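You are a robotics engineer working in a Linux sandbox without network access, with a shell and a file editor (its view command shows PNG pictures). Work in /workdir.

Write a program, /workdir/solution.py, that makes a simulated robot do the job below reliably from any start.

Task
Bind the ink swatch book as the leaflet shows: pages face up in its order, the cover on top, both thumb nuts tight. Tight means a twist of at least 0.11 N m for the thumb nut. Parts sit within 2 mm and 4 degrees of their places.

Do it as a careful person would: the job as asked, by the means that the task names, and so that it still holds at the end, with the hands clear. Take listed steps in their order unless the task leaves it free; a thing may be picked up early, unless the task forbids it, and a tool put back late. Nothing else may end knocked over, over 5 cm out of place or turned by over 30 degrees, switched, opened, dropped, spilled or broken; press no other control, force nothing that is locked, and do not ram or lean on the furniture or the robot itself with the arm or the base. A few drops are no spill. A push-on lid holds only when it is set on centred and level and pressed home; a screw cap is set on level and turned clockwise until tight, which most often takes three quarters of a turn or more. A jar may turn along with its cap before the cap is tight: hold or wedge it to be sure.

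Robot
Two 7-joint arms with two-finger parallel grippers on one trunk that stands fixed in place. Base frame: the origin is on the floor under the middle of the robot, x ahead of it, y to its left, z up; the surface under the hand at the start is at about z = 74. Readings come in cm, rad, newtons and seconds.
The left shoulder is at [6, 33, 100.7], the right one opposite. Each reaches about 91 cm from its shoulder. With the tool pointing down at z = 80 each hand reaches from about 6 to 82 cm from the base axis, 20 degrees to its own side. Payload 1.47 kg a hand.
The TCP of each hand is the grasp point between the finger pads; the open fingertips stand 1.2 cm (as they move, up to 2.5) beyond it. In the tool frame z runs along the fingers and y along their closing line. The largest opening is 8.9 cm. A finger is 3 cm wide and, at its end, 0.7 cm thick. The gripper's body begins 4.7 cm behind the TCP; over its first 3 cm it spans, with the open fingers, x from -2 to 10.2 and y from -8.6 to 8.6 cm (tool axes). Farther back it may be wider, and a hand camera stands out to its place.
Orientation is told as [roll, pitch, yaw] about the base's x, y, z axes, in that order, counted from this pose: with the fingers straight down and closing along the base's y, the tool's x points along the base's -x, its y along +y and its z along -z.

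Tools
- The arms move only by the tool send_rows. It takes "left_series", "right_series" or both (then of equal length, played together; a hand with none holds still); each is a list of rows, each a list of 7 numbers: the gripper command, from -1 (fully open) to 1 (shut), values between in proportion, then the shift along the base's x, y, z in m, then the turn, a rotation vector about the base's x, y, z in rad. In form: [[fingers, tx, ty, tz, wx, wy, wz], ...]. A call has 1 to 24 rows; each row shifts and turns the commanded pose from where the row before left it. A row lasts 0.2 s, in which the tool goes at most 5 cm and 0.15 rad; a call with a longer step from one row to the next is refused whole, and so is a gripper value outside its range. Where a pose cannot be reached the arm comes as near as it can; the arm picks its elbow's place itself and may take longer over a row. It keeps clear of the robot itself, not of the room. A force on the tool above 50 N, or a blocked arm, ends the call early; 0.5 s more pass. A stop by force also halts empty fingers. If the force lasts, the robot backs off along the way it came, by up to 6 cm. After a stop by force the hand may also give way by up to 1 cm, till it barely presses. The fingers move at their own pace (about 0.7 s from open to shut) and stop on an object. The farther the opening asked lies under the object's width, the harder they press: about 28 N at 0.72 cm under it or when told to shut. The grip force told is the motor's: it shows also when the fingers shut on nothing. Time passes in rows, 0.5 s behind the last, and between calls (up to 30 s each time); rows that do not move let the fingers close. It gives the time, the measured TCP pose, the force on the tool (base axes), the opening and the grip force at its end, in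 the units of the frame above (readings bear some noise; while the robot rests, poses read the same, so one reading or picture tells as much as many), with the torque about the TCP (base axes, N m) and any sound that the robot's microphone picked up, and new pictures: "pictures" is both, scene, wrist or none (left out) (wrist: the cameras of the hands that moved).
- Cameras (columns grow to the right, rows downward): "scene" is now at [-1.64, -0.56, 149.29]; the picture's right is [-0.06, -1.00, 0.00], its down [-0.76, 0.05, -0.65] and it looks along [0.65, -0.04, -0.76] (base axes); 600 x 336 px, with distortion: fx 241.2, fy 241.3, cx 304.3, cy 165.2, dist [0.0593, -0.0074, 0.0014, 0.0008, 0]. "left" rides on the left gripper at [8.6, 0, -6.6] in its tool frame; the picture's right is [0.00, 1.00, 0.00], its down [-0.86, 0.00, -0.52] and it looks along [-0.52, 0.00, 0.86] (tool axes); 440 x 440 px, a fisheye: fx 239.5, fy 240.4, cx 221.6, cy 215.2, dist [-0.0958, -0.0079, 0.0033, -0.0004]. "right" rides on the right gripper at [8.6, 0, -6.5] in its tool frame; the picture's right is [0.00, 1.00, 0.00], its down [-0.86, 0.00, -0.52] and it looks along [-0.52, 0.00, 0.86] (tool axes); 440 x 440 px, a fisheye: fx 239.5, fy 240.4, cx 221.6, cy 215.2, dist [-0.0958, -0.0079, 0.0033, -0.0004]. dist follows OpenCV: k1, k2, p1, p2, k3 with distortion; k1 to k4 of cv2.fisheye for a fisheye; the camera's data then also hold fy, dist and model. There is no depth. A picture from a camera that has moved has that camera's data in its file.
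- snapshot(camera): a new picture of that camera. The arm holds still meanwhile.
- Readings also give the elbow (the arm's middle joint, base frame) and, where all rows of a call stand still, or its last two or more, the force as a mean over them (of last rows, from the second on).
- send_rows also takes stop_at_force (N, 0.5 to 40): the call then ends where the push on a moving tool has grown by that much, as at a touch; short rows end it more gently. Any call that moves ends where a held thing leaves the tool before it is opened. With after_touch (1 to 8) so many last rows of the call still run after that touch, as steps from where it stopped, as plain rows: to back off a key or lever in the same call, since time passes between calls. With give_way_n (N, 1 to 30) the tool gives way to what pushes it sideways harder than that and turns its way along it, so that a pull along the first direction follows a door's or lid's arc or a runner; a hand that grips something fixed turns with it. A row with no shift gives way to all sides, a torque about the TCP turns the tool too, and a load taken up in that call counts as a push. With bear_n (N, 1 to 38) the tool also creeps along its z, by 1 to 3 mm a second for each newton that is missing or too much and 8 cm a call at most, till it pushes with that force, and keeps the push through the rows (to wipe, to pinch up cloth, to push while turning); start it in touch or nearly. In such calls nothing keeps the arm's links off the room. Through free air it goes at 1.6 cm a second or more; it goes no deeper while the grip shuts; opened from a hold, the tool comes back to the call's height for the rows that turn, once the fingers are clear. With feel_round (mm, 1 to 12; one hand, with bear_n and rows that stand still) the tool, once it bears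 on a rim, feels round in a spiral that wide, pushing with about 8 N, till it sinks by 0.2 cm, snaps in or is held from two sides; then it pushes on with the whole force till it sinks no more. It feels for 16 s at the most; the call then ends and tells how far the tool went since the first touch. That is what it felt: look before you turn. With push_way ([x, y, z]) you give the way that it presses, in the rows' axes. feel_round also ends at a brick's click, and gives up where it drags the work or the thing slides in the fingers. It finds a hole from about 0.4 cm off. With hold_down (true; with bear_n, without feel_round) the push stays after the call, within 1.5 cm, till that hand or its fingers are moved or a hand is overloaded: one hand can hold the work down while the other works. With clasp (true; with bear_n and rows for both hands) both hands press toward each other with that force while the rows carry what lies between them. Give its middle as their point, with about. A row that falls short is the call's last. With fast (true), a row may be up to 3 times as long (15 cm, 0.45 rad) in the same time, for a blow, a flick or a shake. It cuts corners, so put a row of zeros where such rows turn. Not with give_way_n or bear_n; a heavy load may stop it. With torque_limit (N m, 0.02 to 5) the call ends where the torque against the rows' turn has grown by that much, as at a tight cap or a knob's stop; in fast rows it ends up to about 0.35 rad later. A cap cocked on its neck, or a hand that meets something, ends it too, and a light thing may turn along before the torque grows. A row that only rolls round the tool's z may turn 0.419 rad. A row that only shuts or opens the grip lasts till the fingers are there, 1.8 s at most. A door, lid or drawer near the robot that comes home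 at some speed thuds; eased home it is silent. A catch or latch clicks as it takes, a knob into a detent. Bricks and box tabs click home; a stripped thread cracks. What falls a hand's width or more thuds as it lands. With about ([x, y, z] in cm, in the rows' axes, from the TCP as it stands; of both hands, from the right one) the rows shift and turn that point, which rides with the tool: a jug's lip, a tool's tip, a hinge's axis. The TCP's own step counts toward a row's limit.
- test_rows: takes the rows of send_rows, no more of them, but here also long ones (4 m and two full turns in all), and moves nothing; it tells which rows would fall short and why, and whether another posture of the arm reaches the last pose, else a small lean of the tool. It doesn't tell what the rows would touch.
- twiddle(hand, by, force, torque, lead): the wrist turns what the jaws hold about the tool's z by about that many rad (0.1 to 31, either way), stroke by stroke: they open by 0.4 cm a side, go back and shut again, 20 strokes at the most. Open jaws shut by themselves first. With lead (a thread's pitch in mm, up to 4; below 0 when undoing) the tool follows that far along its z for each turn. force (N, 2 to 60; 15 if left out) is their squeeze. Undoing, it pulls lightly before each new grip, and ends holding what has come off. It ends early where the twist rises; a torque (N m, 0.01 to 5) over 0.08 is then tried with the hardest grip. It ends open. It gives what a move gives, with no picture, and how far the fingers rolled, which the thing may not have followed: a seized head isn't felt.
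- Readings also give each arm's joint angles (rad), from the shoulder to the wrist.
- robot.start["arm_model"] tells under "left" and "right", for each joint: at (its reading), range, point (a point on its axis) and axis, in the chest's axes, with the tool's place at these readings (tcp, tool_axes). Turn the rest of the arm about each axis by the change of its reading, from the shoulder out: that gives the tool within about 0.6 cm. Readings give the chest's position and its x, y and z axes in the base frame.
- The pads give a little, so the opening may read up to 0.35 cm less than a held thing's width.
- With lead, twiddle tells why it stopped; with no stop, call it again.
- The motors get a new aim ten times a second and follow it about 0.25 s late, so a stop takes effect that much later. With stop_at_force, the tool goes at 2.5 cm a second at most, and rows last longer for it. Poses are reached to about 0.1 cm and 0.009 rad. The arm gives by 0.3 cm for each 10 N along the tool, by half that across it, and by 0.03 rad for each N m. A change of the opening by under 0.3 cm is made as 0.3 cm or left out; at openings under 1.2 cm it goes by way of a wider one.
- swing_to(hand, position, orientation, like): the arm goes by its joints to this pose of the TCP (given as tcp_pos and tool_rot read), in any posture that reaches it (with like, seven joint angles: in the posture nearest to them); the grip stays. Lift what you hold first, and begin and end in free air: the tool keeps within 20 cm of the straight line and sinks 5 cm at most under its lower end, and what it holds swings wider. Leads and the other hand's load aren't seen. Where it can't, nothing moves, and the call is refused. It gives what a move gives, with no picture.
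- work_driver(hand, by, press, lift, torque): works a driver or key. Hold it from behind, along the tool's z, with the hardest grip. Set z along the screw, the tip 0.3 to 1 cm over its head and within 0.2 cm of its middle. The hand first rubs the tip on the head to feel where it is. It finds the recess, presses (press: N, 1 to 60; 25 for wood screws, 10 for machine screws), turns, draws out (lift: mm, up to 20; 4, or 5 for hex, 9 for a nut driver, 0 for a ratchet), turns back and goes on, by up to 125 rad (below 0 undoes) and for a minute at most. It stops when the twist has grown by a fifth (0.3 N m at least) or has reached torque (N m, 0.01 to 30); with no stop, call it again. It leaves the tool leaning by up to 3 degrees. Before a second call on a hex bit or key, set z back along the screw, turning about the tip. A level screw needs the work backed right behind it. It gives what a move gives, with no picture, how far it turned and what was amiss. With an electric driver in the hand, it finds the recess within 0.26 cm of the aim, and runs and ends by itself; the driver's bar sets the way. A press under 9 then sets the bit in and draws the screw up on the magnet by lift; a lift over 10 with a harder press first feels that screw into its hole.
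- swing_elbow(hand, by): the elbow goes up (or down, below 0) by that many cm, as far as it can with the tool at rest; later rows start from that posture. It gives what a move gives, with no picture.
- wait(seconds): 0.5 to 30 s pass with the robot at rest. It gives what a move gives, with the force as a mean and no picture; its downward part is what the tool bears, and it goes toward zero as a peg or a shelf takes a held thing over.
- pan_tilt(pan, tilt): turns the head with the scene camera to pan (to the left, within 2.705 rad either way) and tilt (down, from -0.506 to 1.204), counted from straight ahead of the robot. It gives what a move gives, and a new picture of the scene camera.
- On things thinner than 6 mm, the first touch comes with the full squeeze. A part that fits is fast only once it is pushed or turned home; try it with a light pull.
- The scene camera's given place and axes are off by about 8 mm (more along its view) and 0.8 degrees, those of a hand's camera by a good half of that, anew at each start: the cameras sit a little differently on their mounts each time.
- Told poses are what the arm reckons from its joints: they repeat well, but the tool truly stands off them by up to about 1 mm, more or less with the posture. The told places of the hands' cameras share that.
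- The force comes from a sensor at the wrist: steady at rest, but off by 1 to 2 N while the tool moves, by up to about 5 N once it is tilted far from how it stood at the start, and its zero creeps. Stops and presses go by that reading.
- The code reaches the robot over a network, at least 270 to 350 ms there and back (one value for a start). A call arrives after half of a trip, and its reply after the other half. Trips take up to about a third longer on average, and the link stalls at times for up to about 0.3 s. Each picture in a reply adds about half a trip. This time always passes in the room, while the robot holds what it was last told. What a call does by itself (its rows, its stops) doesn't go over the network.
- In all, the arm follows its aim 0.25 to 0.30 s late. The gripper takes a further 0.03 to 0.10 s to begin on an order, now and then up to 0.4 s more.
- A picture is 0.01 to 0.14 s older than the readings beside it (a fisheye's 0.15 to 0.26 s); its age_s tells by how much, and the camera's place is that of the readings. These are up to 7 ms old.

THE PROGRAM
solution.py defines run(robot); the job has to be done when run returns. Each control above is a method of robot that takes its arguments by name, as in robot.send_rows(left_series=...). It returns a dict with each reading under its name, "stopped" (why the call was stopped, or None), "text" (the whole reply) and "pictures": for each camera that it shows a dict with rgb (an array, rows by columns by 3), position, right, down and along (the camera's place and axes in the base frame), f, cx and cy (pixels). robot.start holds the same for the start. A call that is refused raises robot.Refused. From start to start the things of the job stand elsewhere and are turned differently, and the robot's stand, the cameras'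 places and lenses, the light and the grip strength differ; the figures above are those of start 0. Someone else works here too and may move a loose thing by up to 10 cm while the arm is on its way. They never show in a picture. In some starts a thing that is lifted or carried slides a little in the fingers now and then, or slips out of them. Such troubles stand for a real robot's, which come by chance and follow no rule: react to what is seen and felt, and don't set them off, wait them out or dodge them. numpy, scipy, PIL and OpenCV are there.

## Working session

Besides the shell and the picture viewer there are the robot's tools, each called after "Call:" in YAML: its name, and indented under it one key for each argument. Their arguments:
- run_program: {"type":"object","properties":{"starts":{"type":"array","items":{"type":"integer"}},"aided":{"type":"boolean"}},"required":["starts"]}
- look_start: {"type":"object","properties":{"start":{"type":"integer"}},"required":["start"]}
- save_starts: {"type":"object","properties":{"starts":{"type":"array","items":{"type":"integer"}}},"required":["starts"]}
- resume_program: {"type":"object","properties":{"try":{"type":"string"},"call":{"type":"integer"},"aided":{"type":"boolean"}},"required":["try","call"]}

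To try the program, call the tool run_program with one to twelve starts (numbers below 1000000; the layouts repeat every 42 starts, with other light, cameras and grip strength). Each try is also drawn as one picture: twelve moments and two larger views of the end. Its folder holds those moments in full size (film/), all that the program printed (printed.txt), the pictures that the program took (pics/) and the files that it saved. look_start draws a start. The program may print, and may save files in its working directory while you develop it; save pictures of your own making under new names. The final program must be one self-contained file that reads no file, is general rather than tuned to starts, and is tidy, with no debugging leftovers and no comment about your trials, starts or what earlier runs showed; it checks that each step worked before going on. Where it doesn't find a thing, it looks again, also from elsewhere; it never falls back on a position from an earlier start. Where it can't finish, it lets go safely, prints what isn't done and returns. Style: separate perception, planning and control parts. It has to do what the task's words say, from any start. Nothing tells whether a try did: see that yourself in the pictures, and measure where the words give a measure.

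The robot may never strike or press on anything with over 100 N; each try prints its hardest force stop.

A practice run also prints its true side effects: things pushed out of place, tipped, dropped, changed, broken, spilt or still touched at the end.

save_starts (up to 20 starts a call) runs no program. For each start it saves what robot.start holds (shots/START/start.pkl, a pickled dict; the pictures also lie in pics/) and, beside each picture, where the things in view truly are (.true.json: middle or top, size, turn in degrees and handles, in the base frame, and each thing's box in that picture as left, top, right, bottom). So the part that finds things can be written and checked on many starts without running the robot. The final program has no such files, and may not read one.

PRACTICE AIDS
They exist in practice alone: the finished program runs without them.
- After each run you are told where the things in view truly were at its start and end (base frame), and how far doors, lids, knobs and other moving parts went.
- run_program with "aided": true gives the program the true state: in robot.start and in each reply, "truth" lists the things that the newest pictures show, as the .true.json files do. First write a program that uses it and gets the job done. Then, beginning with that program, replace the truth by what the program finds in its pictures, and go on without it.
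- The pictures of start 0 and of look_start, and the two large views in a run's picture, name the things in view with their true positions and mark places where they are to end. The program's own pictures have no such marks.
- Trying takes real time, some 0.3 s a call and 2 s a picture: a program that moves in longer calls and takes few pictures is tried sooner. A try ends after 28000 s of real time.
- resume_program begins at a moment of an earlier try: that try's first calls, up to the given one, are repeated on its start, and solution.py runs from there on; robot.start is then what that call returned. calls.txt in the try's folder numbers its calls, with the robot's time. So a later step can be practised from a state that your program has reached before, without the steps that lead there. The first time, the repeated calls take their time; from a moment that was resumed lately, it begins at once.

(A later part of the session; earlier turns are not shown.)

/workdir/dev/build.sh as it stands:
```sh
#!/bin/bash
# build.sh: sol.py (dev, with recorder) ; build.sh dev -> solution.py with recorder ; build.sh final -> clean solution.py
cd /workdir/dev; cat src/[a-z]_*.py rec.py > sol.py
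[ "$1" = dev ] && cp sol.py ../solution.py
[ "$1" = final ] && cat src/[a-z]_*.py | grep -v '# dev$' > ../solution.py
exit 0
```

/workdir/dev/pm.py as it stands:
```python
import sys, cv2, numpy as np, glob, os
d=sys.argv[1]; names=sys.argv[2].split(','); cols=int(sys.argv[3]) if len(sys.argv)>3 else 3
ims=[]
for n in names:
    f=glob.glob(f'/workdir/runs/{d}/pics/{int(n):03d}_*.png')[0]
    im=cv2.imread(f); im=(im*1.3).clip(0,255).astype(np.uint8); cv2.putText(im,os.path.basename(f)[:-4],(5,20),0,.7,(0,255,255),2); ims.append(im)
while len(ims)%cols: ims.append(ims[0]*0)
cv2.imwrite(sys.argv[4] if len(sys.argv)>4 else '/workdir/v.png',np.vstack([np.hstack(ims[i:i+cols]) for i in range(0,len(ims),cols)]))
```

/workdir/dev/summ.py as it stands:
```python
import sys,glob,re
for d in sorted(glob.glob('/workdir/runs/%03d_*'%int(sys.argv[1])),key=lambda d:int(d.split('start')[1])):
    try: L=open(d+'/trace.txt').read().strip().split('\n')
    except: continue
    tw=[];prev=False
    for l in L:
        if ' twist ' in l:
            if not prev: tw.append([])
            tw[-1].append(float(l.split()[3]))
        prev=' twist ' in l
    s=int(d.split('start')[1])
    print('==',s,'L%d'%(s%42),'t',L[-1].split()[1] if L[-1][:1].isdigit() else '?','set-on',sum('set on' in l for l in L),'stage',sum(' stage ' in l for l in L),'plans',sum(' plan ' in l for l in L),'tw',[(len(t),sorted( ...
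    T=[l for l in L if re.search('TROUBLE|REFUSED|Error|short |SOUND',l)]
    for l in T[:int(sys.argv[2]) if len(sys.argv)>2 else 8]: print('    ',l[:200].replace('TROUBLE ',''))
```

```bash
cd /workdir/dev; python3 summ.py 35; cat src/b_see.py
```

```text
== 306 L12 t 973 set-on 2 stage 1 plans 5 tw [(7, [0.21, 0.24]), (18, [0.22, 0.23])] 
== 312 L18 t 761 set-on 2 stage 0 plans 6 tw [(28, [0.19, 0.2]), (28, [0.2, 0.23])] 
     123 242 a part has slipped from the fingers
== 313 L19 t 787 set-on 2 stage 1 plans 5 tw [(28, [0.16, 0.17]), (28, [0.16, 0.18])] 
== 314 L20 t 732 set-on 2 stage 0 plans 5 tw [(21, [0.22, 0.23]), (28, [0.2, 0.21])] 
== 315 L21 t 729 set-on 2 stage 0 plans 5 tw [(26, [0.21, 0.21]), (12, [0.21, 0.26])] 
== 316 L22 t 774 set-on 2 stage 0 plans 5 tw [(28, [0.2, 0.2]), (28, [0.18, 0.19])] 
== 317 L23 t 907 set-on 2 stage 0 plans 5 tw [(9, [0.21, 0.25]), (4, [0.21, 0.25])] 
== 318 L24 t 747 set-on 2 stage 0 plans 5 tw [(28, [0.17, 0.19]), (28, [0.17, 0.19])] 
== 319 L25 t 898 set-on 2 stage 0 plans 5 tw [(7, [0.22, 0.23]), (6, [0.23, 0.24])] 
== 320 L26 t 790 set-on 2 stage 1 plans 5 tw [(28, [0.2, 0.21]), (28, [0.19, 0.19])] 
== 321 L27 t 950 set-on 2 stage 0 plans 5 tw [(11, [0.22, 0.22]), (5, [0.21, 0.23])] 
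== 322 L28 t 750 set-on 2 stage 0 plans 5 tw [(28, [0.2, 0.24]), (28, [0.2, 0.2])] 


# =============================================================================
# Perception
# =============================================================================

# Points on the edges of a thing, the edges' directions, the way out of the surface
# that each edge bounds, that surface's colour, and the height of the wall under the edge.
Edges = namedtuple("Edges", "points tangents outward colours walls")


def tint(rgb):
    """Two log colour ratios and the log brightness."""
    red, green, blue = np.moveaxis(np.log(np.maximum(rgb, 0) + 6.0), -1, 0)
    return np.stack([red - green, blue - green, (red + green + blue) / 3], -1)


def likeness(rgb, colour, slack=1.0):
    """From 0 to 1, how much pixels look like a colour in any shade."""
    apart = (tint(rgb) - tint(np.asarray(colour, float))) / (np.array([0.13, 0.2, 0.5]) * slack)
    return np.exp(-0.5 * np.sum(apart ** 2, -1))


def camera_pose(picture):
    """The told pose of a picture's camera in the base frame."""
    axes = np.column_stack([picture["right"], picture["down"], picture["along"]])
    return pose_of(picture["position"], rotation(rotation_vector(axes)))


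class View:
    """A hand camera's fisheye picture with the place it was taken from."""

    def __init__(self, picture, board, mount, tool, opening):
        self.told = inverse(board) @ camera_pose(picture)
        self.focal = np.array([picture["f"], picture["fy"]])
        self.centre = np.array([picture["cx"], picture["cy"]])
        self.lens = np.r_[picture["dist"][::-1], 1.0]
        self.tool, self.opening = tool, opening
        self.rgb, self.gain = np.asarray(picture["rgb"], np.float32), 1.0
        self.remount(mount)
        self.balance(self.rgb[self.free > 0], COLOURS["table"])

    def remount(self, mount):
        """Corrects the camera's told place and masks the rim and the gripper."""
        self.pose = self.told @ mount
        self.free = np.zeros(self.rgb.shape[:2], np.uint8)
        lit = cv2.medianBlur((self.rgb.max(-1) > 12).astype(np.uint8), 5)
        cv2.fillConvexPoly(self.free, cv2.convexHull(cv2.findNonZero(lit)), 1)
        for box in gripper_boxes(self.opening):
            corners = self.project(carry(self.tool, box)).round().astype(np.int32)
            cv2.fillConvexPoly(self.free, cv2.convexHull(corners), 0)
        self.free = cv2.erode(self.free, np.ones((7, 7), np.uint8), borderValue=0)

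    def balance(self, samples, colour):
        gain = (np.array(colour) / np.maximum(np.median(samples, 0), 1)).astype(np.float32)
        self.rgb, self.gain = self.rgb * gain, self.gain * gain

    def balance_on_mat(self, board=np.eye(4)):
        spots = lattice(np.arange(-15, 12, 0.5), np.arange(-26, 26, 0.5), MAT_Z)
        rgb, seen = self.sample(carry(board, spots[(outside(FRAME, spots) > 1) & (outside(MAT, spots) < -0.7)]))
        if seen.sum() > 150:
            hues = tint(rgb[seen])[:, :2]
            spread = np.linalg.norm(hues - np.median(hues, 0), axis=1)
            self.balance(rgb[seen][spread <= np.median(spread)], COLOURS["mat"])

    def project(self, points, pose=None):
        pose = self.pose if pose is None else pose
        local = (points - pose[:3, 3]) @ pose[:3, :3]
        angle = np.arctan2(np.hypot(local[..., 0], local[..., 1]), local[..., 2]).clip(0, 1.5)
        radius = angle * np.polyval(self.lens, angle ** 2)
        return unit(local[..., :2]) * radius[..., None] * self.focal + self.centre

    def at(self, pixels):
        """The colours at pixels, and which of them show the room."""
        shape = pixels.shape[:-1]
        table = pixels.reshape(shape[0], -1, 2).astype(np.float32)
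        return (cv2.remap(self.rgb, table, None, cv2.INTER_LINEAR).reshape(*shape, 3),
                cv2.remap(self.free, table, None, cv2.INTER_NEAREST).reshape(shape) > 0)

    def sample(self, points):
        return self.at(self.project(points))

    def screened(self, points, screens):
        """Which points lie behind any of these flat things (pose, outline)."""
        hidden = np.zeros(points.shape[:-1], bool)
        for pose, outline in screens:
            eye, local = carry(inverse(pose), self.pose[:3, 3]), carry(inverse(pose), points)
            share = eye[2] / np.maximum(eye[2] - local[..., 2:], 1e-6)
            hidden |= (local[..., 2] < 0) & (outside(outline, eye + share * (local - eye)) < 0)
        return hidden


# ---- Fitting known outlines to the edges in pictures

def rect_edges(rect, colour, z=0.0, hollow=False, wall=0.0, spacing=0.4):
    points, outward = [], []
    for normal, along, across, extent in ((X, Y, rect.depth, rect.length), (Y, X, rect.length, rect.depth)):
        for side, step in product((1, -1), np.linspace(-1, 1, max(4, int(extent / spacing)))):
            points.append([rect.x, 0, z] + side * normal * across / 2 + along * step * (extent / 2 - 0.25))
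            outward.append(side * normal * (-1 if hollow else 1))
    return plane_edges(np.array(points), np.array(outward), colour, wall)


def plane_edges(points, outward, colour, wall):
    count = len(points)
    return Edges(points, np.cross(Z, outward), outward, np.tile(COLOURS[colour], (count, 1)), np.full(count, wall))


def joined(*parts):
    return Edges(*(np.concatenate(field) for field in zip(*parts)))


def sheet_edges(sheet):
    holes = [plane_edges(hole + HOLE_RADIUS * circle(10), -circle(10), sheet.name, 0.0) for hole in holes_of(sheet)]
    return joined(rect_edges(sheet.outline, sheet.name, wall=SHEET_THICKNESS), rect_edges(sheet.label, "paper"), *holes)


FRAME_EDGES = rect_edges(FRAME, "wood", spacing=0.3)
EMPTY_FRAME_EDGES = joined(FRAME_EDGES, rect_edges(POCKET, "wood", hollow=True))
EMPTY_BOARD_EDGES = joined(EMPTY_FRAME_EDGES, rect_edges(MAT, "mat", MAT_Z, spacing=1.5))


class EdgeMatch:
    """Where one picture shows the edges of a thing, sought within `reach` pixels of a guess."""

    STEP, MARGIN = 0.5, 6

    def __init__(self, view, edges, pose, reach, screens=()):
        eye = carry(inverse(pose), view.pose[:3, 3])
        wall_in_sight = np.sum((eye - edges.points) * edges.outward, 1) > 0
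        points = edges.points - np.outer(wall_in_sight * edges.walls / 2, Z)
        pixels, ahead, beyond = (view.project(carry(pose, points + 0.01 * way))
                                 for way in (0, edges.tangents, edges.outward))
        along = unit(ahead - pixels)
        normals = along[:, ::-1] * [1, -1]
        normals *= np.sign(np.sum(normals * (beyond - pixels), 1))[:, None]

        count = int(reach / self.STEP) + self.MARGIN
        offsets = np.arange(-count, count + 1) * self.STEP
        lines = pixels[:, None] + normals[:, None] * offsets[:, None]
        profile = np.mean([view.at(lines + side * along[:, None])[0] for side in (-1, 0, 1)], 0)
        slope = np.linalg.norm(gaussian_filter1d(profile, 1.5, axis=1, order=1), axis=2) / self.STEP
        like = likeness(profile, edges.colours[:, None], slack=1.6)
        within, without = np.roll(like, self.MARGIN - 1, 1), np.roll(like, 1 - self.MARGIN, 1)
        before, after = np.roll(slope, 1, 1), np.roll(slope, -1, 1)
        score = np.sqrt(slope) * (within - without) * (slope > np.maximum(before, after)) * (slope > 2.5)
        score[:, np.abs(offsets) > reach] = 0
        best = np.arange(len(points)), score.argmax(1)
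        bend = np.minimum(before[best] - 2 * slope[best] + after[best], -1e-6)
        offset = offsets[best[1]] + self.STEP * (before[best] - after[best]) / (2 * bend)

        in_sight = view.at(pixels)[1] & ~view.screened(carry(pose, points), screens)
        found = in_sight & (score[best] > 0.3)
        self.view, self.in_sight = view, in_sight.sum()
        self.points, self.normals = points[found], normals[found]
        self.pixels = (pixels + normals * offset[:, None])[found]

    def misses(self, pose, camera=None):
        return np.sum((self.view.project(carry(pose, self.points), camera) - self.pixels) * self.normals, 1)


def agreement(matches, pose):
    """The share of the edge points in sight that lie on an edge in the pictures."""
    hits = sum(np.sum(np.abs(match.misses(pose)) < 1.0) for match in matches)
    return hits / max(sum(match.in_sight for match in matches), 25)


def robust_solution(misses, start):
    return least_squares(misses, start, loss="cauchy", f_scale=0.5, x_scale="jac", max_nfev=40).x


LEVEL = np.array([3, 3, 3, 1e-4, 1e-4, 1.0])
FREE = np.array([3, 3, 3, 0.3, 0.3, 1.0])


def fit_pose(views, edges, guess, leeway, reaches, screens=()):
    """Refines a pose, with this leeway along and about its axes; gives it and the agreement."""
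    change = np.zeros(6)
    for reach in reaches:
        matches = [EdgeMatch(view, edges, guess @ nudge(change * leeway), reach, screens) for view in views]

        def misses(trial):
            pose = guess @ nudge(trial * leeway)
            return np.concatenate([match.misses(pose) * 2 / reach for match in matches] + [0.3 * trial])

        change = robust_solution(misses, change)
    pose = guess @ nudge(change * leeway)
    return pose, agreement(matches, pose)


def calibrate(views):
    """From views of the empty board: how the camera sits on its mount and where the board truly is."""
    leeway = np.r_[LEVEL, 1, 1, 1, 0.02, 0.02, 0.02]
    sightings = [(view, find_frame([view], (12, 14), 0.04)) for view in views]
    matches = [EdgeMatch(view, EMPTY_BOARD_EDGES, pose, 2) for view, pose in sightings if pose is not None]
    if len(matches) < 3:
        raise Trouble("the binding frame shows in too few pictures")

    def unpack(trial):
        return nudge((trial * leeway)[6:]), nudge((trial * leeway)[:6])

    def misses(trial):
        mount, board = unpack(trial)
        return np.concatenate([m.misses(board, m.view.told @ mount) / softness for m in matches] + [0.3 * trial])

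    change = np.zeros(12)
    for softness, reach in ((10, 5), (2, 3), (1, 2), (1, 2)):
        change = robust_solution(misses, change)
        mount, board = unpack(change)
        for view in views:
            view.remount(mount)
            view.balance_on_mat(board)
        matches = [EdgeMatch(view, EMPTY_BOARD_EDGES, board, reach) for view in views]
    if agreement(matches, board) < 0.6:
        raise Trouble("the pictures of the binding frame do not agree")
    return mount, board


def sighting_error(view, screens=()):
    """Where the board seems to be in a close picture; things near it seem off by as much."""
    leeway = np.array([0.05, 0.05, 0.05, 1e-4, 1e-4, 0.005])
    board, quality = fit_pose([view], FRAME_EDGES, np.eye(4), leeway, (6, 3, 2), screens)
    return board if quality > 0.6 else np.eye(4)


# ---- Finding things in a map of the work surface

class SurfaceMap:
    """Pictures laid out flat on a level plane."""

    CELL = 0.25

    def __init__(self, views, centre, half_size, screens=()):
        xs, ys = (centre[k] + np.arange(-half_size[k], half_size[k], self.CELL) for k in (0, 1))
        self.points = lattice(xs, ys, centre[2])
        self.rgb = np.zeros(self.points.shape, np.float32)
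        nearest = np.full(self.points.shape[:2], np.inf)
        for view in views:
            rgb, seen = view.sample(self.points)
            distance = np.linalg.norm(self.points - view.pose[:3, 3], axis=-1)
            better = seen & (distance < nearest) & ~view.screened(self.points, screens)
            self.rgb[better], nearest[better] = rgb[better], distance[better]
        self.seen = np.isfinite(nearest)

    def match(self, zones, yaws):
        """The best level pose of a pattern of zones (colour, rectangle, cut-out, weight), and its score."""
        steps = np.arange(-40, 41) * self.CELL
        layers = {name: np.where(self.seen, likeness(self.rgb, COLOURS[name], 1.3), 0.2).astype(np.float32)
                  for name in {zone[0] for zone in zones}}
        best_pose, best_score = None, -np.inf
        for yaw in yaws:
            spots = lattice(steps, steps) @ rotation(yaw * Z)
            score = 0
            for name, rect, cut, weight in zones:
                kernel = np.clip(0.5 - outside(rect, spots) / self.CELL, 0, 1)
                if cut is not None:
                    kernel *= np.clip(0.5 + outside(cut, spots) / self.CELL, 0, 1)
                score = score + cv2.filter2D(layers[name], -1, kernel * weight / kernel.sum(),
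                                             borderType=cv2.BORDER_CONSTANT)
            if score.max() > best_score:
                spot = self.points[np.unravel_index(score.argmax(), score.shape)]
                best_pose, best_score = pose_of(spot, rotation(yaw * Z)), score.max()
        return best_pose, best_score


def find_frame(views, half_size, yaw_range):
    """The pose of the empty binding frame, sought this far round where it is thought to be; or None."""
    zones = [("wood", FRAME, POCKET, 0.45), ("plate", POCKET, None, 0.35), ("mat", grown(FRAME, 1.2), FRAME, 0.2)]
    yaws = np.linspace(-yaw_range, yaw_range, 3 + 2 * int(yaw_range / 0.075))
    guess, score = SurfaceMap(views, (0, 0, 0), half_size).match(zones, yaws)
    if score < 0.35:
        return None
    for view in views:
        view.balance_on_mat(guess)
    pose, quality = fit_pose(views, EMPTY_FRAME_EDGES, guess, LEVEL, reaches=(16, 8, 4, 2))
    return pose if quality > 0.6 else None


def find_sheet(views, sheet, centre, half_size, screens):
    """The pose of a face-up sheet, sought this far round a point at about its height; or None."""
    zones = [(sheet.name, sheet.outline, sheet.label, 0.65), ("paper", sheet.label, None, 0.35),
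             (sheet.name, grown(sheet.outline, 0.8), sheet.outline, -0.3), (sheet.name, sheet.label, None, -0.2)]
    guess, score = SurfaceMap(views, centre, half_size, screens).match(zones, np.arange(72) * np.pi / 36)
    pose = track_sheet(views, sheet, guess) if score > 0.3 else None
    if pose is None or sheet.label.x != 0:
        return pose
    return spine_forward(views, sheet, pose)


def track_sheet(views, sheet, guess):
    """The pose of a sheet that is nearly where it is guessed to be, or None."""
    edges, label = sheet_edges(sheet), rect_edges(sheet.label, "paper")
    rough = [fit_pose(views, part, guess, FREE, (reach, 8, 4))[0] for part, reach in ((label, 20), (edges, 12))]
    fits = [fit_pose(views, edges, start, FREE, (5, 3, 2)) for start in [guess] + rough]
    pose, quality = max(fits, key=lambda fit: fit[1])
    return pose if quality > 0.55 else None


def spine_forward(views, sheet, pose):
    """Of a pose and its half turn, the one whose holes lie where the pictures show them."""
    holes = np.concatenate([hole + 0.12 * circle(6) for hole in holes_of(sheet)])

    def card_at_holes(trial):
        samples = [view.sample(carry(trial, holes)) for view in views]
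        return sum(np.where(seen, likeness(rgb, COLOURS[sheet.name], 1.5), 0.5).sum() for rgb, seen in samples)

    return min((pose, pose @ pose_of(axes=rotation(np.pi * Z))), key=card_at_holes)


def read_leaflet(view):
    """The pages from the bottom up, as the stripes of the leaflet's view from above show
    them, and the leaflet's pose; or None."""
    cell, face = 0.15, rotation(-LEAFLET_SLOPE * Y)
    pitch = round(STRIPE_WIDTH / cell)
    best_score, best = 0.4 ** len(PAGES), None
    for yaw in np.arange(-0.15, 0.16, 0.05):
        plane = pose_of((15, 0, TABLE_Z), rotation(yaw * Z) @ face)
        points = carry(plane, lattice(np.arange(-4, 12, cell), np.arange(-40, 20, 0.5)))
        rgb, seen = view.sample(points)
        likes = np.array([likeness(rgb, COLOURS[name], 1.5) for name in [p.name for p in PAGES] + ["paper"]])
        shares = [cv2.blur(like * seen / (likes.sum(0) + 0.02), (21, 3)) for like in likes[:-1]]
        for order in permutations(range(len(PAGES))):
            score = np.prod([np.roll(shares[k], -row * pitch, 0) for row, k in enumerate(order)], 0)
            if score.max() > best_score:
                lowest = points[np.unravel_index(score.argmax(), score.shape)]
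                best_score, best = score.max(), (order, lowest + 1.5 * STRIPE_WIDTH * plane[:3, 0])
    if best is None:
        return None
    order, stripes = best
    eye, offset = view.pose[:3, 3], face @ STRIPES_AT
    stripes = eye + (stripes - eye) * (TABLE_Z + offset[2] - eye[2]) / (stripes[2] - eye[2])
    return [PAGES[k] for k in order], pose_of(stripes - offset, face)
```

```bash
cd /workdir/dev; cp -r src old/src6; ./build.sh final; cd ..; grep -n -E "trace|checkpoint|truth|\.note\(\"|open\(|pickle" solution.py; awk 'length>120' solution.py; python3 -m pyflakes solution.py 2>&1 | head; md5sum solution.py
```

```text
python3.13: No module named pyflakes
25e4eace253d1ff0b265e2f24de606df  solution.py
```

Call:
run_program:
  starts: [323,324,325,326,327,328,329,330,331,332,333,334]

```text
start 323: the program ran to its end; ended at 833 s after 419 calls; force stops 0; side effects: none; picture: runs/036_start323/film.png
truly, at the start (base frame, cm): green swatch page middle [67.1, -7.5, 75.8], turned -90.0 degrees; gold swatch page middle [51.9, -7.5, 75.8], turned -90.0 degrees; red swatch page middle [67.7, 28.5, 75.8], turned -90.0 degrees; blue swatch page middle [60.0, -7.5, 75.8], turned -90.0 degrees; swatch book cover middle [60.3, 28.5, 75.8], turned -90.0 degrees; thumb nut middle [46.4, 7.8, 75.0], turned 92.0 degrees; thumb nut middle [57.2, 9.9, 75.4], turned 102.0 degrees; binding board middle [61.5, 10.5, 74.8], turned -90.0 degrees; binding plate middle [63.4, 10.5, 76.1], turned -90.0 degrees
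truly, at the end (base frame, cm): green swatch page middle [63.6, 10.6, 75.3], turned -90.0 degrees; gold swatch page middle [64.0, 10.5, 75.5], turned -90.0 degrees; red swatch page middle [64.2, 10.5, 75.8], turned -90.0 degrees; blue swatch page middle [64.5, 10.5, 76.0], turned -90.0 degrees; swatch book cover middle [64.8, 10.6, 76.2], turned -90.0 degrees; thumb nut middle [65.0, 5.9, 76.9], turned 130.0 degrees; thumb nut middle [65.1, 15.1, 76.9], turned 125.0 degrees; binding board middle [61.5, 10.5, 74.8], turned -90.0 degrees; binding plate middle [63.5, 10.5, 76.1], turned -90.0 degrees

start 324: the program ran to its end; ended at 759 s after 395 calls; force stops 0; side effects: none; picture: runs/036_start324/film.png
truly, at the start (base frame, cm): green swatch page middle [67.1, -7.5, 75.8], turned -90.0 degrees; gold swatch page middle [51.9, -7.5, 75.8], turned -90.0 degrees; red swatch page middle [67.7, 28.5, 75.8], turned -90.0 degrees; blue swatch page middle [60.0, -7.5, 75.8], turned -90.0 degrees; swatch book cover middle [60.3, 28.5, 75.8], turned -90.0 degrees; thumb nut middle [49.8, 34.6, 75.4], turned 77.0 degrees; thumb nut middle [56.9, 3.6, 75.4], turned 86.0 degrees; binding board middle [61.5, 10.5, 74.8], turned -90.0 degrees; binding plate middle [63.5, 10.5, 76.1], turned -90.0 degrees
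truly, at the end (base frame, cm): green swatch page middle [63.6, 10.5, 75.3], turned -91.0 degrees; gold swatch page middle [63.9, 10.4, 75.5], turned -91.0 degrees; red swatch page middle [64.2, 10.4, 75.8], turned -91.0 degrees; blue swatch page middle [64.5, 10.4, 76.0], turned -91.0 degrees; swatch book cover middle [64.8, 10.4, 76.3], turned -91.0 degrees; thumb nut middle [65.0, 15.1, 76.9], turned -4.0 degrees; thumb nut middle [64.9, 5.9, 76.9], turned 68.0 degrees; binding board middle [61.5, 10.5, 74.8], turned -90.0 degrees; binding plate middle [63.4, 10.5, 76.1], turned -91.0 degrees

start 325: the program ran to its end; ended at 780 s after 407 calls; force stops 0; side effects: none; picture: runs/036_start325/film.png
truly, at the start (base frame, cm): green swatch page middle [72.1, -17.5, 75.8], turned -90.0 degrees; gold swatch page middle [56.9, -17.5, 75.8], turned -90.0 degrees; red swatch page middle [72.7, 18.5, 75.8], turned -90.0 degrees; blue swatch page middle [65.0, -17.5, 75.8], turned -90.0 degrees; swatch book cover middle [65.3, 18.5, 75.8], turned -90.0 degrees; thumb nut middle [58.0, -1.6, 75.4], turned 134.0 degrees; thumb nut middle [54.7, 17.1, 75.4], turned 100.0 degrees; binding board middle [66.5, 0.5, 74.8], turned -90.0 degrees; binding plate middle [68.4, 0.5, 76.1], turned -90.0 degrees
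truly, at the end (base frame, cm): green swatch page middle [68.6, 0.6, 75.3], turned -90.0 degrees; gold swatch page middle [68.9, 0.6, 75.5], turned -90.0 degrees; red swatch page middle [69.2, 0.6, 75.8], turned -90.0 degrees; blue swatch page middle [69.5, 0.6, 76.0], turned -90.0 degrees; swatch book cover middle [69.7, 0.5, 76.2], turned -90.0 degrees; thumb nut middle [70.0, -4.0, 76.9], turned 70.0 degrees; thumb nut middle [70.0, 5.2, 76.9], turned 37.0 degrees

start 326: the program ran to its end; ended at 964 s after 445 calls; force stops 0; side effects: none; picture: runs/036_start326/film.png
truly, at the start (base frame, cm): green swatch page middle [72.1, -12.5, 75.8], turned -90.0 degrees; gold swatch page middle [56.9, -12.5, 75.8], turned -90.0 degrees; red swatch page middle [72.7, 23.5, 75.8], turned -90.0 degrees; blue swatch page middle [65.0, -12.5, 75.8], turned -90.0 degrees; swatch book cover middle [65.3, 23.5, 75.8], turned -90.0 degrees; thumb nut middle [53.8, 18.6, 75.4], turned -172.0 degrees; thumb nut middle [50.5, 9.5, 74.5], turned 128.0 degrees
truly, at the end (base frame, cm): green swatch page middle [68.6, 5.5, 75.3], turned -90.0 degrees; gold swatch page middle [68.8, 5.5, 75.5], turned -90.0 degrees; red swatch page middle [69.2, 5.5, 75.8], turned -90.0 degrees; blue swatch page middle [69.4, 5.5, 76.0], turned -90.0 degrees; swatch book cover middle [69.8, 5.5, 76.2], turned -90.0 degrees; thumb nut middle [70.0, 10.1, 76.9], turned 140.0 degrees; thumb nut middle [69.9, 0.9, 76.9], turned 127.0 degrees

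start 327: the program ran to its end; ended at 882 s after 448 calls; force stops 0; side effects: none; picture: runs/036_start327/film.png
truly, at the start (base frame, cm): green swatch page middle [67.1, -17.5, 75.8], turned -90.0 degrees; gold swatch page middle [51.9, -17.5, 75.8], turned -90.0 degrees; red swatch page middle [67.7, 18.5, 75.8], turned -90.0 degrees; blue swatch page middle [60.0, -17.5, 75.8], turned -90.0 degrees; swatch book cover middle [60.3, 18.5, 75.8], turned -90.0 degrees; thumb nut middle [58.1, 28.4, 75.0], turned -1.0 degrees; thumb nut middle [46.8, 8.5, 75.0], turned -162.0 degrees; binding board middle [61.5, 0.5, 74.8], turned -90.0 degrees; binding plate middle [63.5, 0.5, 76.1], turned -90.0 degrees
truly, at the end (base frame, cm): green swatch page middle [63.6, 0.5, 75.3], turned -91.0 degrees; gold swatch page middle [63.9, 0.5, 75.5], turned -91.0 degrees; red swatch page middle [64.2, 0.5, 75.8], turned -91.0 degrees; blue swatch page middle [64.5, 0.5, 76.0], turned -91.0 degrees; swatch book cover middle [64.8, 0.5, 76.3], turned -91.0 degrees; thumb nut middle [65.0, 5.1, 76.9], turned 179.0 degrees; thumb nut middle [65.0, -4.1, 76.9], turned 132.0 degrees

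start 328: the program ran to its end; ended at 883 s after 427 calls; force stops 0; side effects: none; picture: runs/036_start328/film.png
truly, at the start (base frame, cm): green swatch page middle [72.1, -22.5, 75.8], turned -90.0 degrees; gold swatch page middle [56.9, -22.5, 75.8], turned -90.0 degrees; red swatch page middle [72.7, 13.5, 75.8], turned -90.0 degrees; blue swatch page middle [65.0, -22.5, 75.8], turned -90.0 degrees; swatch book cover middle [65.3, 13.5, 75.8], turned -90.0 degrees; thumb nut middle [62.1, 2.7, 75.4], turned -9.0 degrees; thumb nut middle [62.8, -6.4, 75.4], turned -117.0 degrees; binding board middle [66.5, -4.5, 74.8], turned -90.0 degrees; binding plate middle [68.5, -4.5, 76.1], turned -90.0 degrees
truly, at the end (base frame, cm): green swatch page middle [68.5, -4.4, 75.3], turned -90.0 degrees; gold swatch page middle [68.8, -4.4, 75.5], turned -90.0 degrees; red swatch page middle [69.2, -4.4, 75.8], turned -90.0 degrees; blue swatch page middle [69.5, -4.4, 76.0], turned -90.0 degrees; swatch book cover middle [69.7, -4.4, 76.2], turned -90.0 degrees; thumb nut middle [70.0, 0.1, 76.9], turned -65.0 degrees; thumb nut middle [70.0, -9.1, 76.9], turned -173.0 degrees

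start 329: the program ran to its end; ended at 775 s after 400 calls; force stops 0; side effects: none; picture: runs/036_start329/film.png
truly, at the start (base frame, cm): green swatch page middle [67.1, -17.5, 75.8], turned -90.0 degrees; gold swatch page middle [51.9, -17.5, 75.8], turned -90.0 degrees; red swatch page middle [67.7, 18.5, 75.8], turned -90.0 degrees; blue swatch page middle [60.0, -17.5, 75.8], turned -90.0 degrees; swatch book cover middle [60.3, 18.5, 75.8], turned -90.0 degrees; thumb nut middle [46.6, -0.3, 74.8], turned 73.0 degrees; thumb nut middle [55.3, 5.7, 75.4], turned 91.0 degrees; binding board middle [61.5, 0.5, 74.8], turned -90.0 degrees; binding plate middle [63.5, 0.5, 76.1], turned -90.0 degrees
truly, at the end (base frame, cm): green swatch page middle [63.6, 0.6, 75.3], turned -90.0 degrees; gold swatch page middle [63.9, 0.6, 75.5], turned -91.0 degrees; red swatch page middle [64.2, 0.6, 75.8], turned -91.0 degrees; blue swatch page middle [64.5, 0.6, 76.0], turned -91.0 degrees; swatch book cover middle [64.7, 0.6, 76.3], turned -91.0 degrees; thumb nut middle [65.0, -4.1, 76.9], turned -6.0 degrees; thumb nut middle [65.1, 5.1, 76.9], turned 44.0 degrees

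start 330: the program ran to its end; ended at 768 s after 405 calls; force stops 0; side effects: none; picture: runs/036_start330/film.png
truly, at the start (base frame, cm): green swatch page middle [67.1, -17.5, 75.8], turned -90.0 degrees; gold swatch page middle [51.9, -17.5, 75.8], turned -90.0 degrees; red swatch page middle [67.7, 18.5, 75.8], turned -90.0 degrees; blue swatch page middle [60.0, -17.5, 75.8], turned -90.0 degrees; swatch book cover middle [60.3, 18.5, 75.8], turned -90.0 degrees; thumb nut middle [49.9, 24.4, 75.4], turned -164.0 degrees; thumb nut middle [48.9, 15.5, 75.4], turned 124.0 degrees; binding board middle [61.5, 0.5, 74.8], turned -90.0 degrees; binding plate middle [63.5, 0.5, 76.1], turned -90.0 degrees
truly, at the end (base frame, cm): green swatch page middle [63.6, 0.5, 75.3], turned -91.0 degrees; gold swatch page middle [63.9, 0.4, 75.5], turned -91.0 degrees; red swatch page middle [64.1, 0.5, 75.8], turned -91.0 degrees; blue swatch page middle [64.5, 0.5, 76.0], turned -91.0 degrees; swatch book cover middle [64.7, 0.4, 76.2], turned -91.0 degrees; thumb nut middle [65.0, 5.1, 76.9], turned 136.0 degrees; thumb nut middle [64.9, -4.1, 76.9], turned 82.0 degrees

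start 331: the program ran to its end; ended at 1335 s after 632 calls; force stops 0; side effects: none; picture: runs/036_start331/film.png
truly, at the start (base frame, cm): green swatch page middle [72.1, -7.5, 75.8], turned -90.0 degrees; gold swatch page middle [56.9, -7.5, 75.8], turned -90.0 degrees; red swatch page middle [72.7, 28.5, 75.8], turned -90.0 degrees; blue swatch page middle [65.0, -7.5, 75.8], turned -90.0 degrees; swatch book cover middle [65.3, 28.5, 75.8], turned -90.0 degrees; thumb nut middle [66.6, 39.1, 74.5], turned -113.0 degrees; thumb nut middle [51.5, 35.3, 75.0], turned 94.0 degrees; binding board middle [66.5, 10.5, 74.8], turned -90.0 degrees; binding plate middle [68.4, 10.5, 76.1], turned -90.0 degrees
truly, at the end (base frame, cm): green swatch page middle [68.6, 10.6, 75.3], turned -90.0 degrees; gold swatch page middle [68.9, 10.6, 75.5], turned -90.0 degrees; red swatch page middle [69.2, 10.6, 75.8], turned -90.0 degrees; blue swatch page middle [69.5, 10.6, 76.0], turned -90.0 degrees; swatch book cover middle [69.8, 10.6, 76.3], turned -90.0 degrees; thumb nut middle [70.0, 15.2, 76.9], turned -179.0 degrees; thumb nut middle [57.5, 13.3, 76.0], turned 59.0 degrees; binding board middle [66.5, 10.5, 74.8], turned -90.0 degrees; binding plate middle [68.4, 10.6, 76.1], turned -90.0 degrees
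Stopped, as a part has slipped from the fingers. Not done: the right nut is not tight.

start 332: the program ran to its end; ended at 758 s after 393 calls; force stops 0; side effects: none; picture: runs/036_start332/film.png
truly, at the start (base frame, cm): green swatch page middle [67.1, -12.5, 75.8], turned -90.0 degrees; gold swatch page middle [51.9, -12.5, 75.8], turned -90.0 degrees; red swatch page middle [67.7, 23.5, 75.8], turned -90.0 degrees; blue swatch page middle [60.0, -12.5, 75.8], turned -90.0 degrees; swatch book cover middle [60.3, 23.5, 75.8], turned -90.0 degrees; thumb nut middle [46.4, 7.7, 74.5], turned -116.0 degrees; thumb nut middle [51.2, 3.2, 75.4], turned -63.0 degrees; binding board middle [61.5, 5.5, 74.8], turned -90.0 degrees; binding plate middle [63.4, 5.5, 76.1], turned -90.0 degrees
truly, at the end (base frame, cm): green swatch page middle [63.6, 5.5, 75.3], turned -91.0 degrees; gold swatch page middle [63.9, 5.5, 75.5], turned -91.0 degrees; red swatch page middle [64.2, 5.5, 75.8], turned -91.0 degrees; blue swatch page middle [64.5, 5.5, 76.0], turned -91.0 degrees; swatch book cover middle [64.8, 5.5, 76.2], turned -91.0 degrees; thumb nut middle [65.0, 10.1, 76.9], turned -160.0 degrees; thumb nut middle [65.0, 0.9, 76.9], turned -124.0 degrees; binding board middle [61.5, 5.5, 74.8], turned -90.0 degrees; binding plate middle [63.5, 5.5, 76.1], turned -91.0 degrees

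start 333: the program ran to its end; ended at 765 s after 394 calls; force stops 0; side effects: none; picture: runs/036_start333/film.png
truly, at the start (base frame, cm): green swatch page middle [67.1, -17.5, 75.8], turned -90.0 degrees; gold swatch page middle [51.9, -17.5, 75.8], turned -90.0 degrees; red swatch page middle [67.7, 18.5, 75.8], turned -90.0 degrees; blue swatch page middle [60.0, -17.5, 75.8], turned -90.0 degrees; swatch book cover middle [60.3, 18.5, 75.8], turned -90.0 degrees; thumb nut middle [48.3, 2.1, 75.4], turned -54.0 degrees; thumb nut middle [47.6, -4.5, 75.4], turned -96.0 degrees; binding board middle [61.5, 0.5, 74.8], turned -90.0 degrees; binding plate middle [63.4, 0.5, 76.1], turned -90.0 degrees
truly, at the end (base frame, cm): green swatch page middle [63.6, 0.5, 75.3], turned -91.0 degrees; gold swatch page middle [63.9, 0.5, 75.5], turned -90.0 degrees; red swatch page middle [64.2, 0.5, 75.8], turned -91.0 degrees; blue swatch page middle [64.6, 0.5, 76.0], turned -91.0 degrees; swatch book cover middle [64.8, 0.4, 76.2], turned -91.0 degrees; thumb nut middle [65.1, 5.1, 76.9], turned -89.0 degrees; thumb nut middle [65.0, -4.1, 76.9], turned -159.0 degrees

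start 334: the program ran to its end; ended at 711 s after 360 calls; force stops 0; side effects: none; picture: runs/036_start334/film.png
truly, at the start (base frame, cm): green swatch page middle [67.1, -17.5, 75.8], turned -90.0 degrees; gold swatch page middle [51.9, -17.5, 75.8], turned -90.0 degrees; red swatch page middle [67.7, 18.5, 75.8], turned -90.0 degrees; blue swatch page middle [60.0, -17.5, 75.8], turned -90.0 degrees; swatch book cover middle [60.3, 18.5, 75.8], turned -90.0 degrees; thumb nut middle [48.5, 15.9, 75.4], turned 45.0 degrees; thumb nut middle [45.6, -5.9, 74.5], turned -100.0 degrees; binding board middle [61.5, 0.5, 74.8], turned -90.0 degrees; binding plate middle [63.4, 0.5, 76.1], turned -90.0 degrees
truly, at the end (base frame, cm): green swatch page middle [63.6, 0.6, 75.3], turned -91.0 degrees; gold swatch page middle [63.8, 0.6, 75.5], turned -91.0 degrees; red swatch page middle [64.2, 0.6, 75.8], turned -91.0 degrees; blue swatch page middle [64.5, 0.6, 76.0], turned -91.0 degrees; swatch book cover middle [64.8, 0.6, 76.3], turned -91.0 degrees; thumb nut middle [65.0, 5.1, 76.9], turned -10.0 degrees; thumb nut middle [65.0, -4.1, 76.9], turned 132.0 degrees
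```

```bash
cd /workdir; ls runs/036_start331/pics | grep png | tail -100 | tr '\n' ' '
```

```text
131_left.png 134_right.png 137_right.png 142_left.png 150_left.png 156_left.png 158_left.png 161_left.png 163_left.png 168_left.png 175_left.png 179_left.png 184_left.png 187_right.png 190_right.png 195_left.png 203_left.png 206_left.png 211_left.png 214_left.png 216_left.png 220_left.png 228_left.png 231_left.png 236_left.png 240_left.png 242_left.png 244_left.png 250_left.png 263_left.png 265_left.png 267_left.png 272_left.png 279_left.png 285_left.png 358_left.png 361_left.png 363_left.png 365_left.png 369_left.png 377_left.png 379_left.png 381_left.png 385_left.png 398_left.png 400_left.png 402_left.png 406_left.png 419_left.png 421_left.png 423_left.png 427_left.png 440_left.png 442_left.png 444_left.png 448_left.png 461_left.png 463_left.png 465_left.png 469_left.png 482_left.png 484_left.png 486_left.png 490_left.png 503_left.png 505_left.png 507_left.png 511_left.png 524_left.png 526_left.png 528_left.png 532_left.png 545_left.png 547_left.png 549_left.png 553_left.png 565_left.png 567_left.png 570_left.png 574_left.png 586_left.png 588_left.png 590_left.png 594_left.png 607_left.png 609_left.png 611_left.png 615_left.png 628_left.png 630_left.png 632_left.png 636_left.png 648_left.png 650_left.png 652_left.png 656_left.png 669_left.png 671_left.png 673_left.png 677_left.png 
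```

```bash
cd /workdir; python3 dev/pm.py 036_start331 361,369,377,385,398,406,419,427,448,469,490,511,532,553,574,677 4; sed -n 318,375p runs/036_start331/calls.txt | cut -c1-200
```

```text
318 649.4 s send_rows
319 649.9 s snapshot
320 654.5 s send_rows
321 655.0 s snapshot
322 661.8 s send_rows
323 663.6 s send_rows
324 664.9 s send_rows
325 665.4 s snapshot
326 668.4 s send_rows
327 670.1 s send_rows
328 671.6 s send_rows
329 673.3 s send_rows
330 675.3 s send_rows
331 679.0 s send_rows
332 679.5 s snapshot
333 684.1 s send_rows
334 684.5 s snapshot
335 689.1 s send_rows
336 689.5 s snapshot
337 696.1 s send_rows
338 697.9 s send_rows
339 699.2 s send_rows
340 699.6 s snapshot
341 702.6 s send_rows
342 704.1 s send_rows
343 705.8 s send_rows
344 708.5 s send_rows
345 710.1 s send_rows
346 712.9 s send_rows
347 714.5 s send_rows
348 716.4 s send_rows
349 717.9 s send_rows
350 719.9 s send_rows
351 724.2 s send_rows
352 724.6 s snapshot
353 729.3 s send_rows
354 729.7 s snapshot
355 734.3 s send_rows
356 734.8 s snapshot
357 741.6 s send_rows
358 743.3 s send_rows
359 744.6 s send_rows
360 745.0 s snapshot
361 748.0 s send_rows
362 749.5 s send_rows
363 751.2 s send_rows
364 752.8 s send_rows
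365 754.3 s send_rows
366 757.0 s send_rows
367 758.5 s send_rows
368 760.5 s send_rows
369 762.0 s send_rows
370 764.2 s send_rows
371 768.5 s send_rows
372 768.9 s snapshot
373 773.5 s send_rows
374 773.9 s snapshot
375 778.5 s send_rows
```

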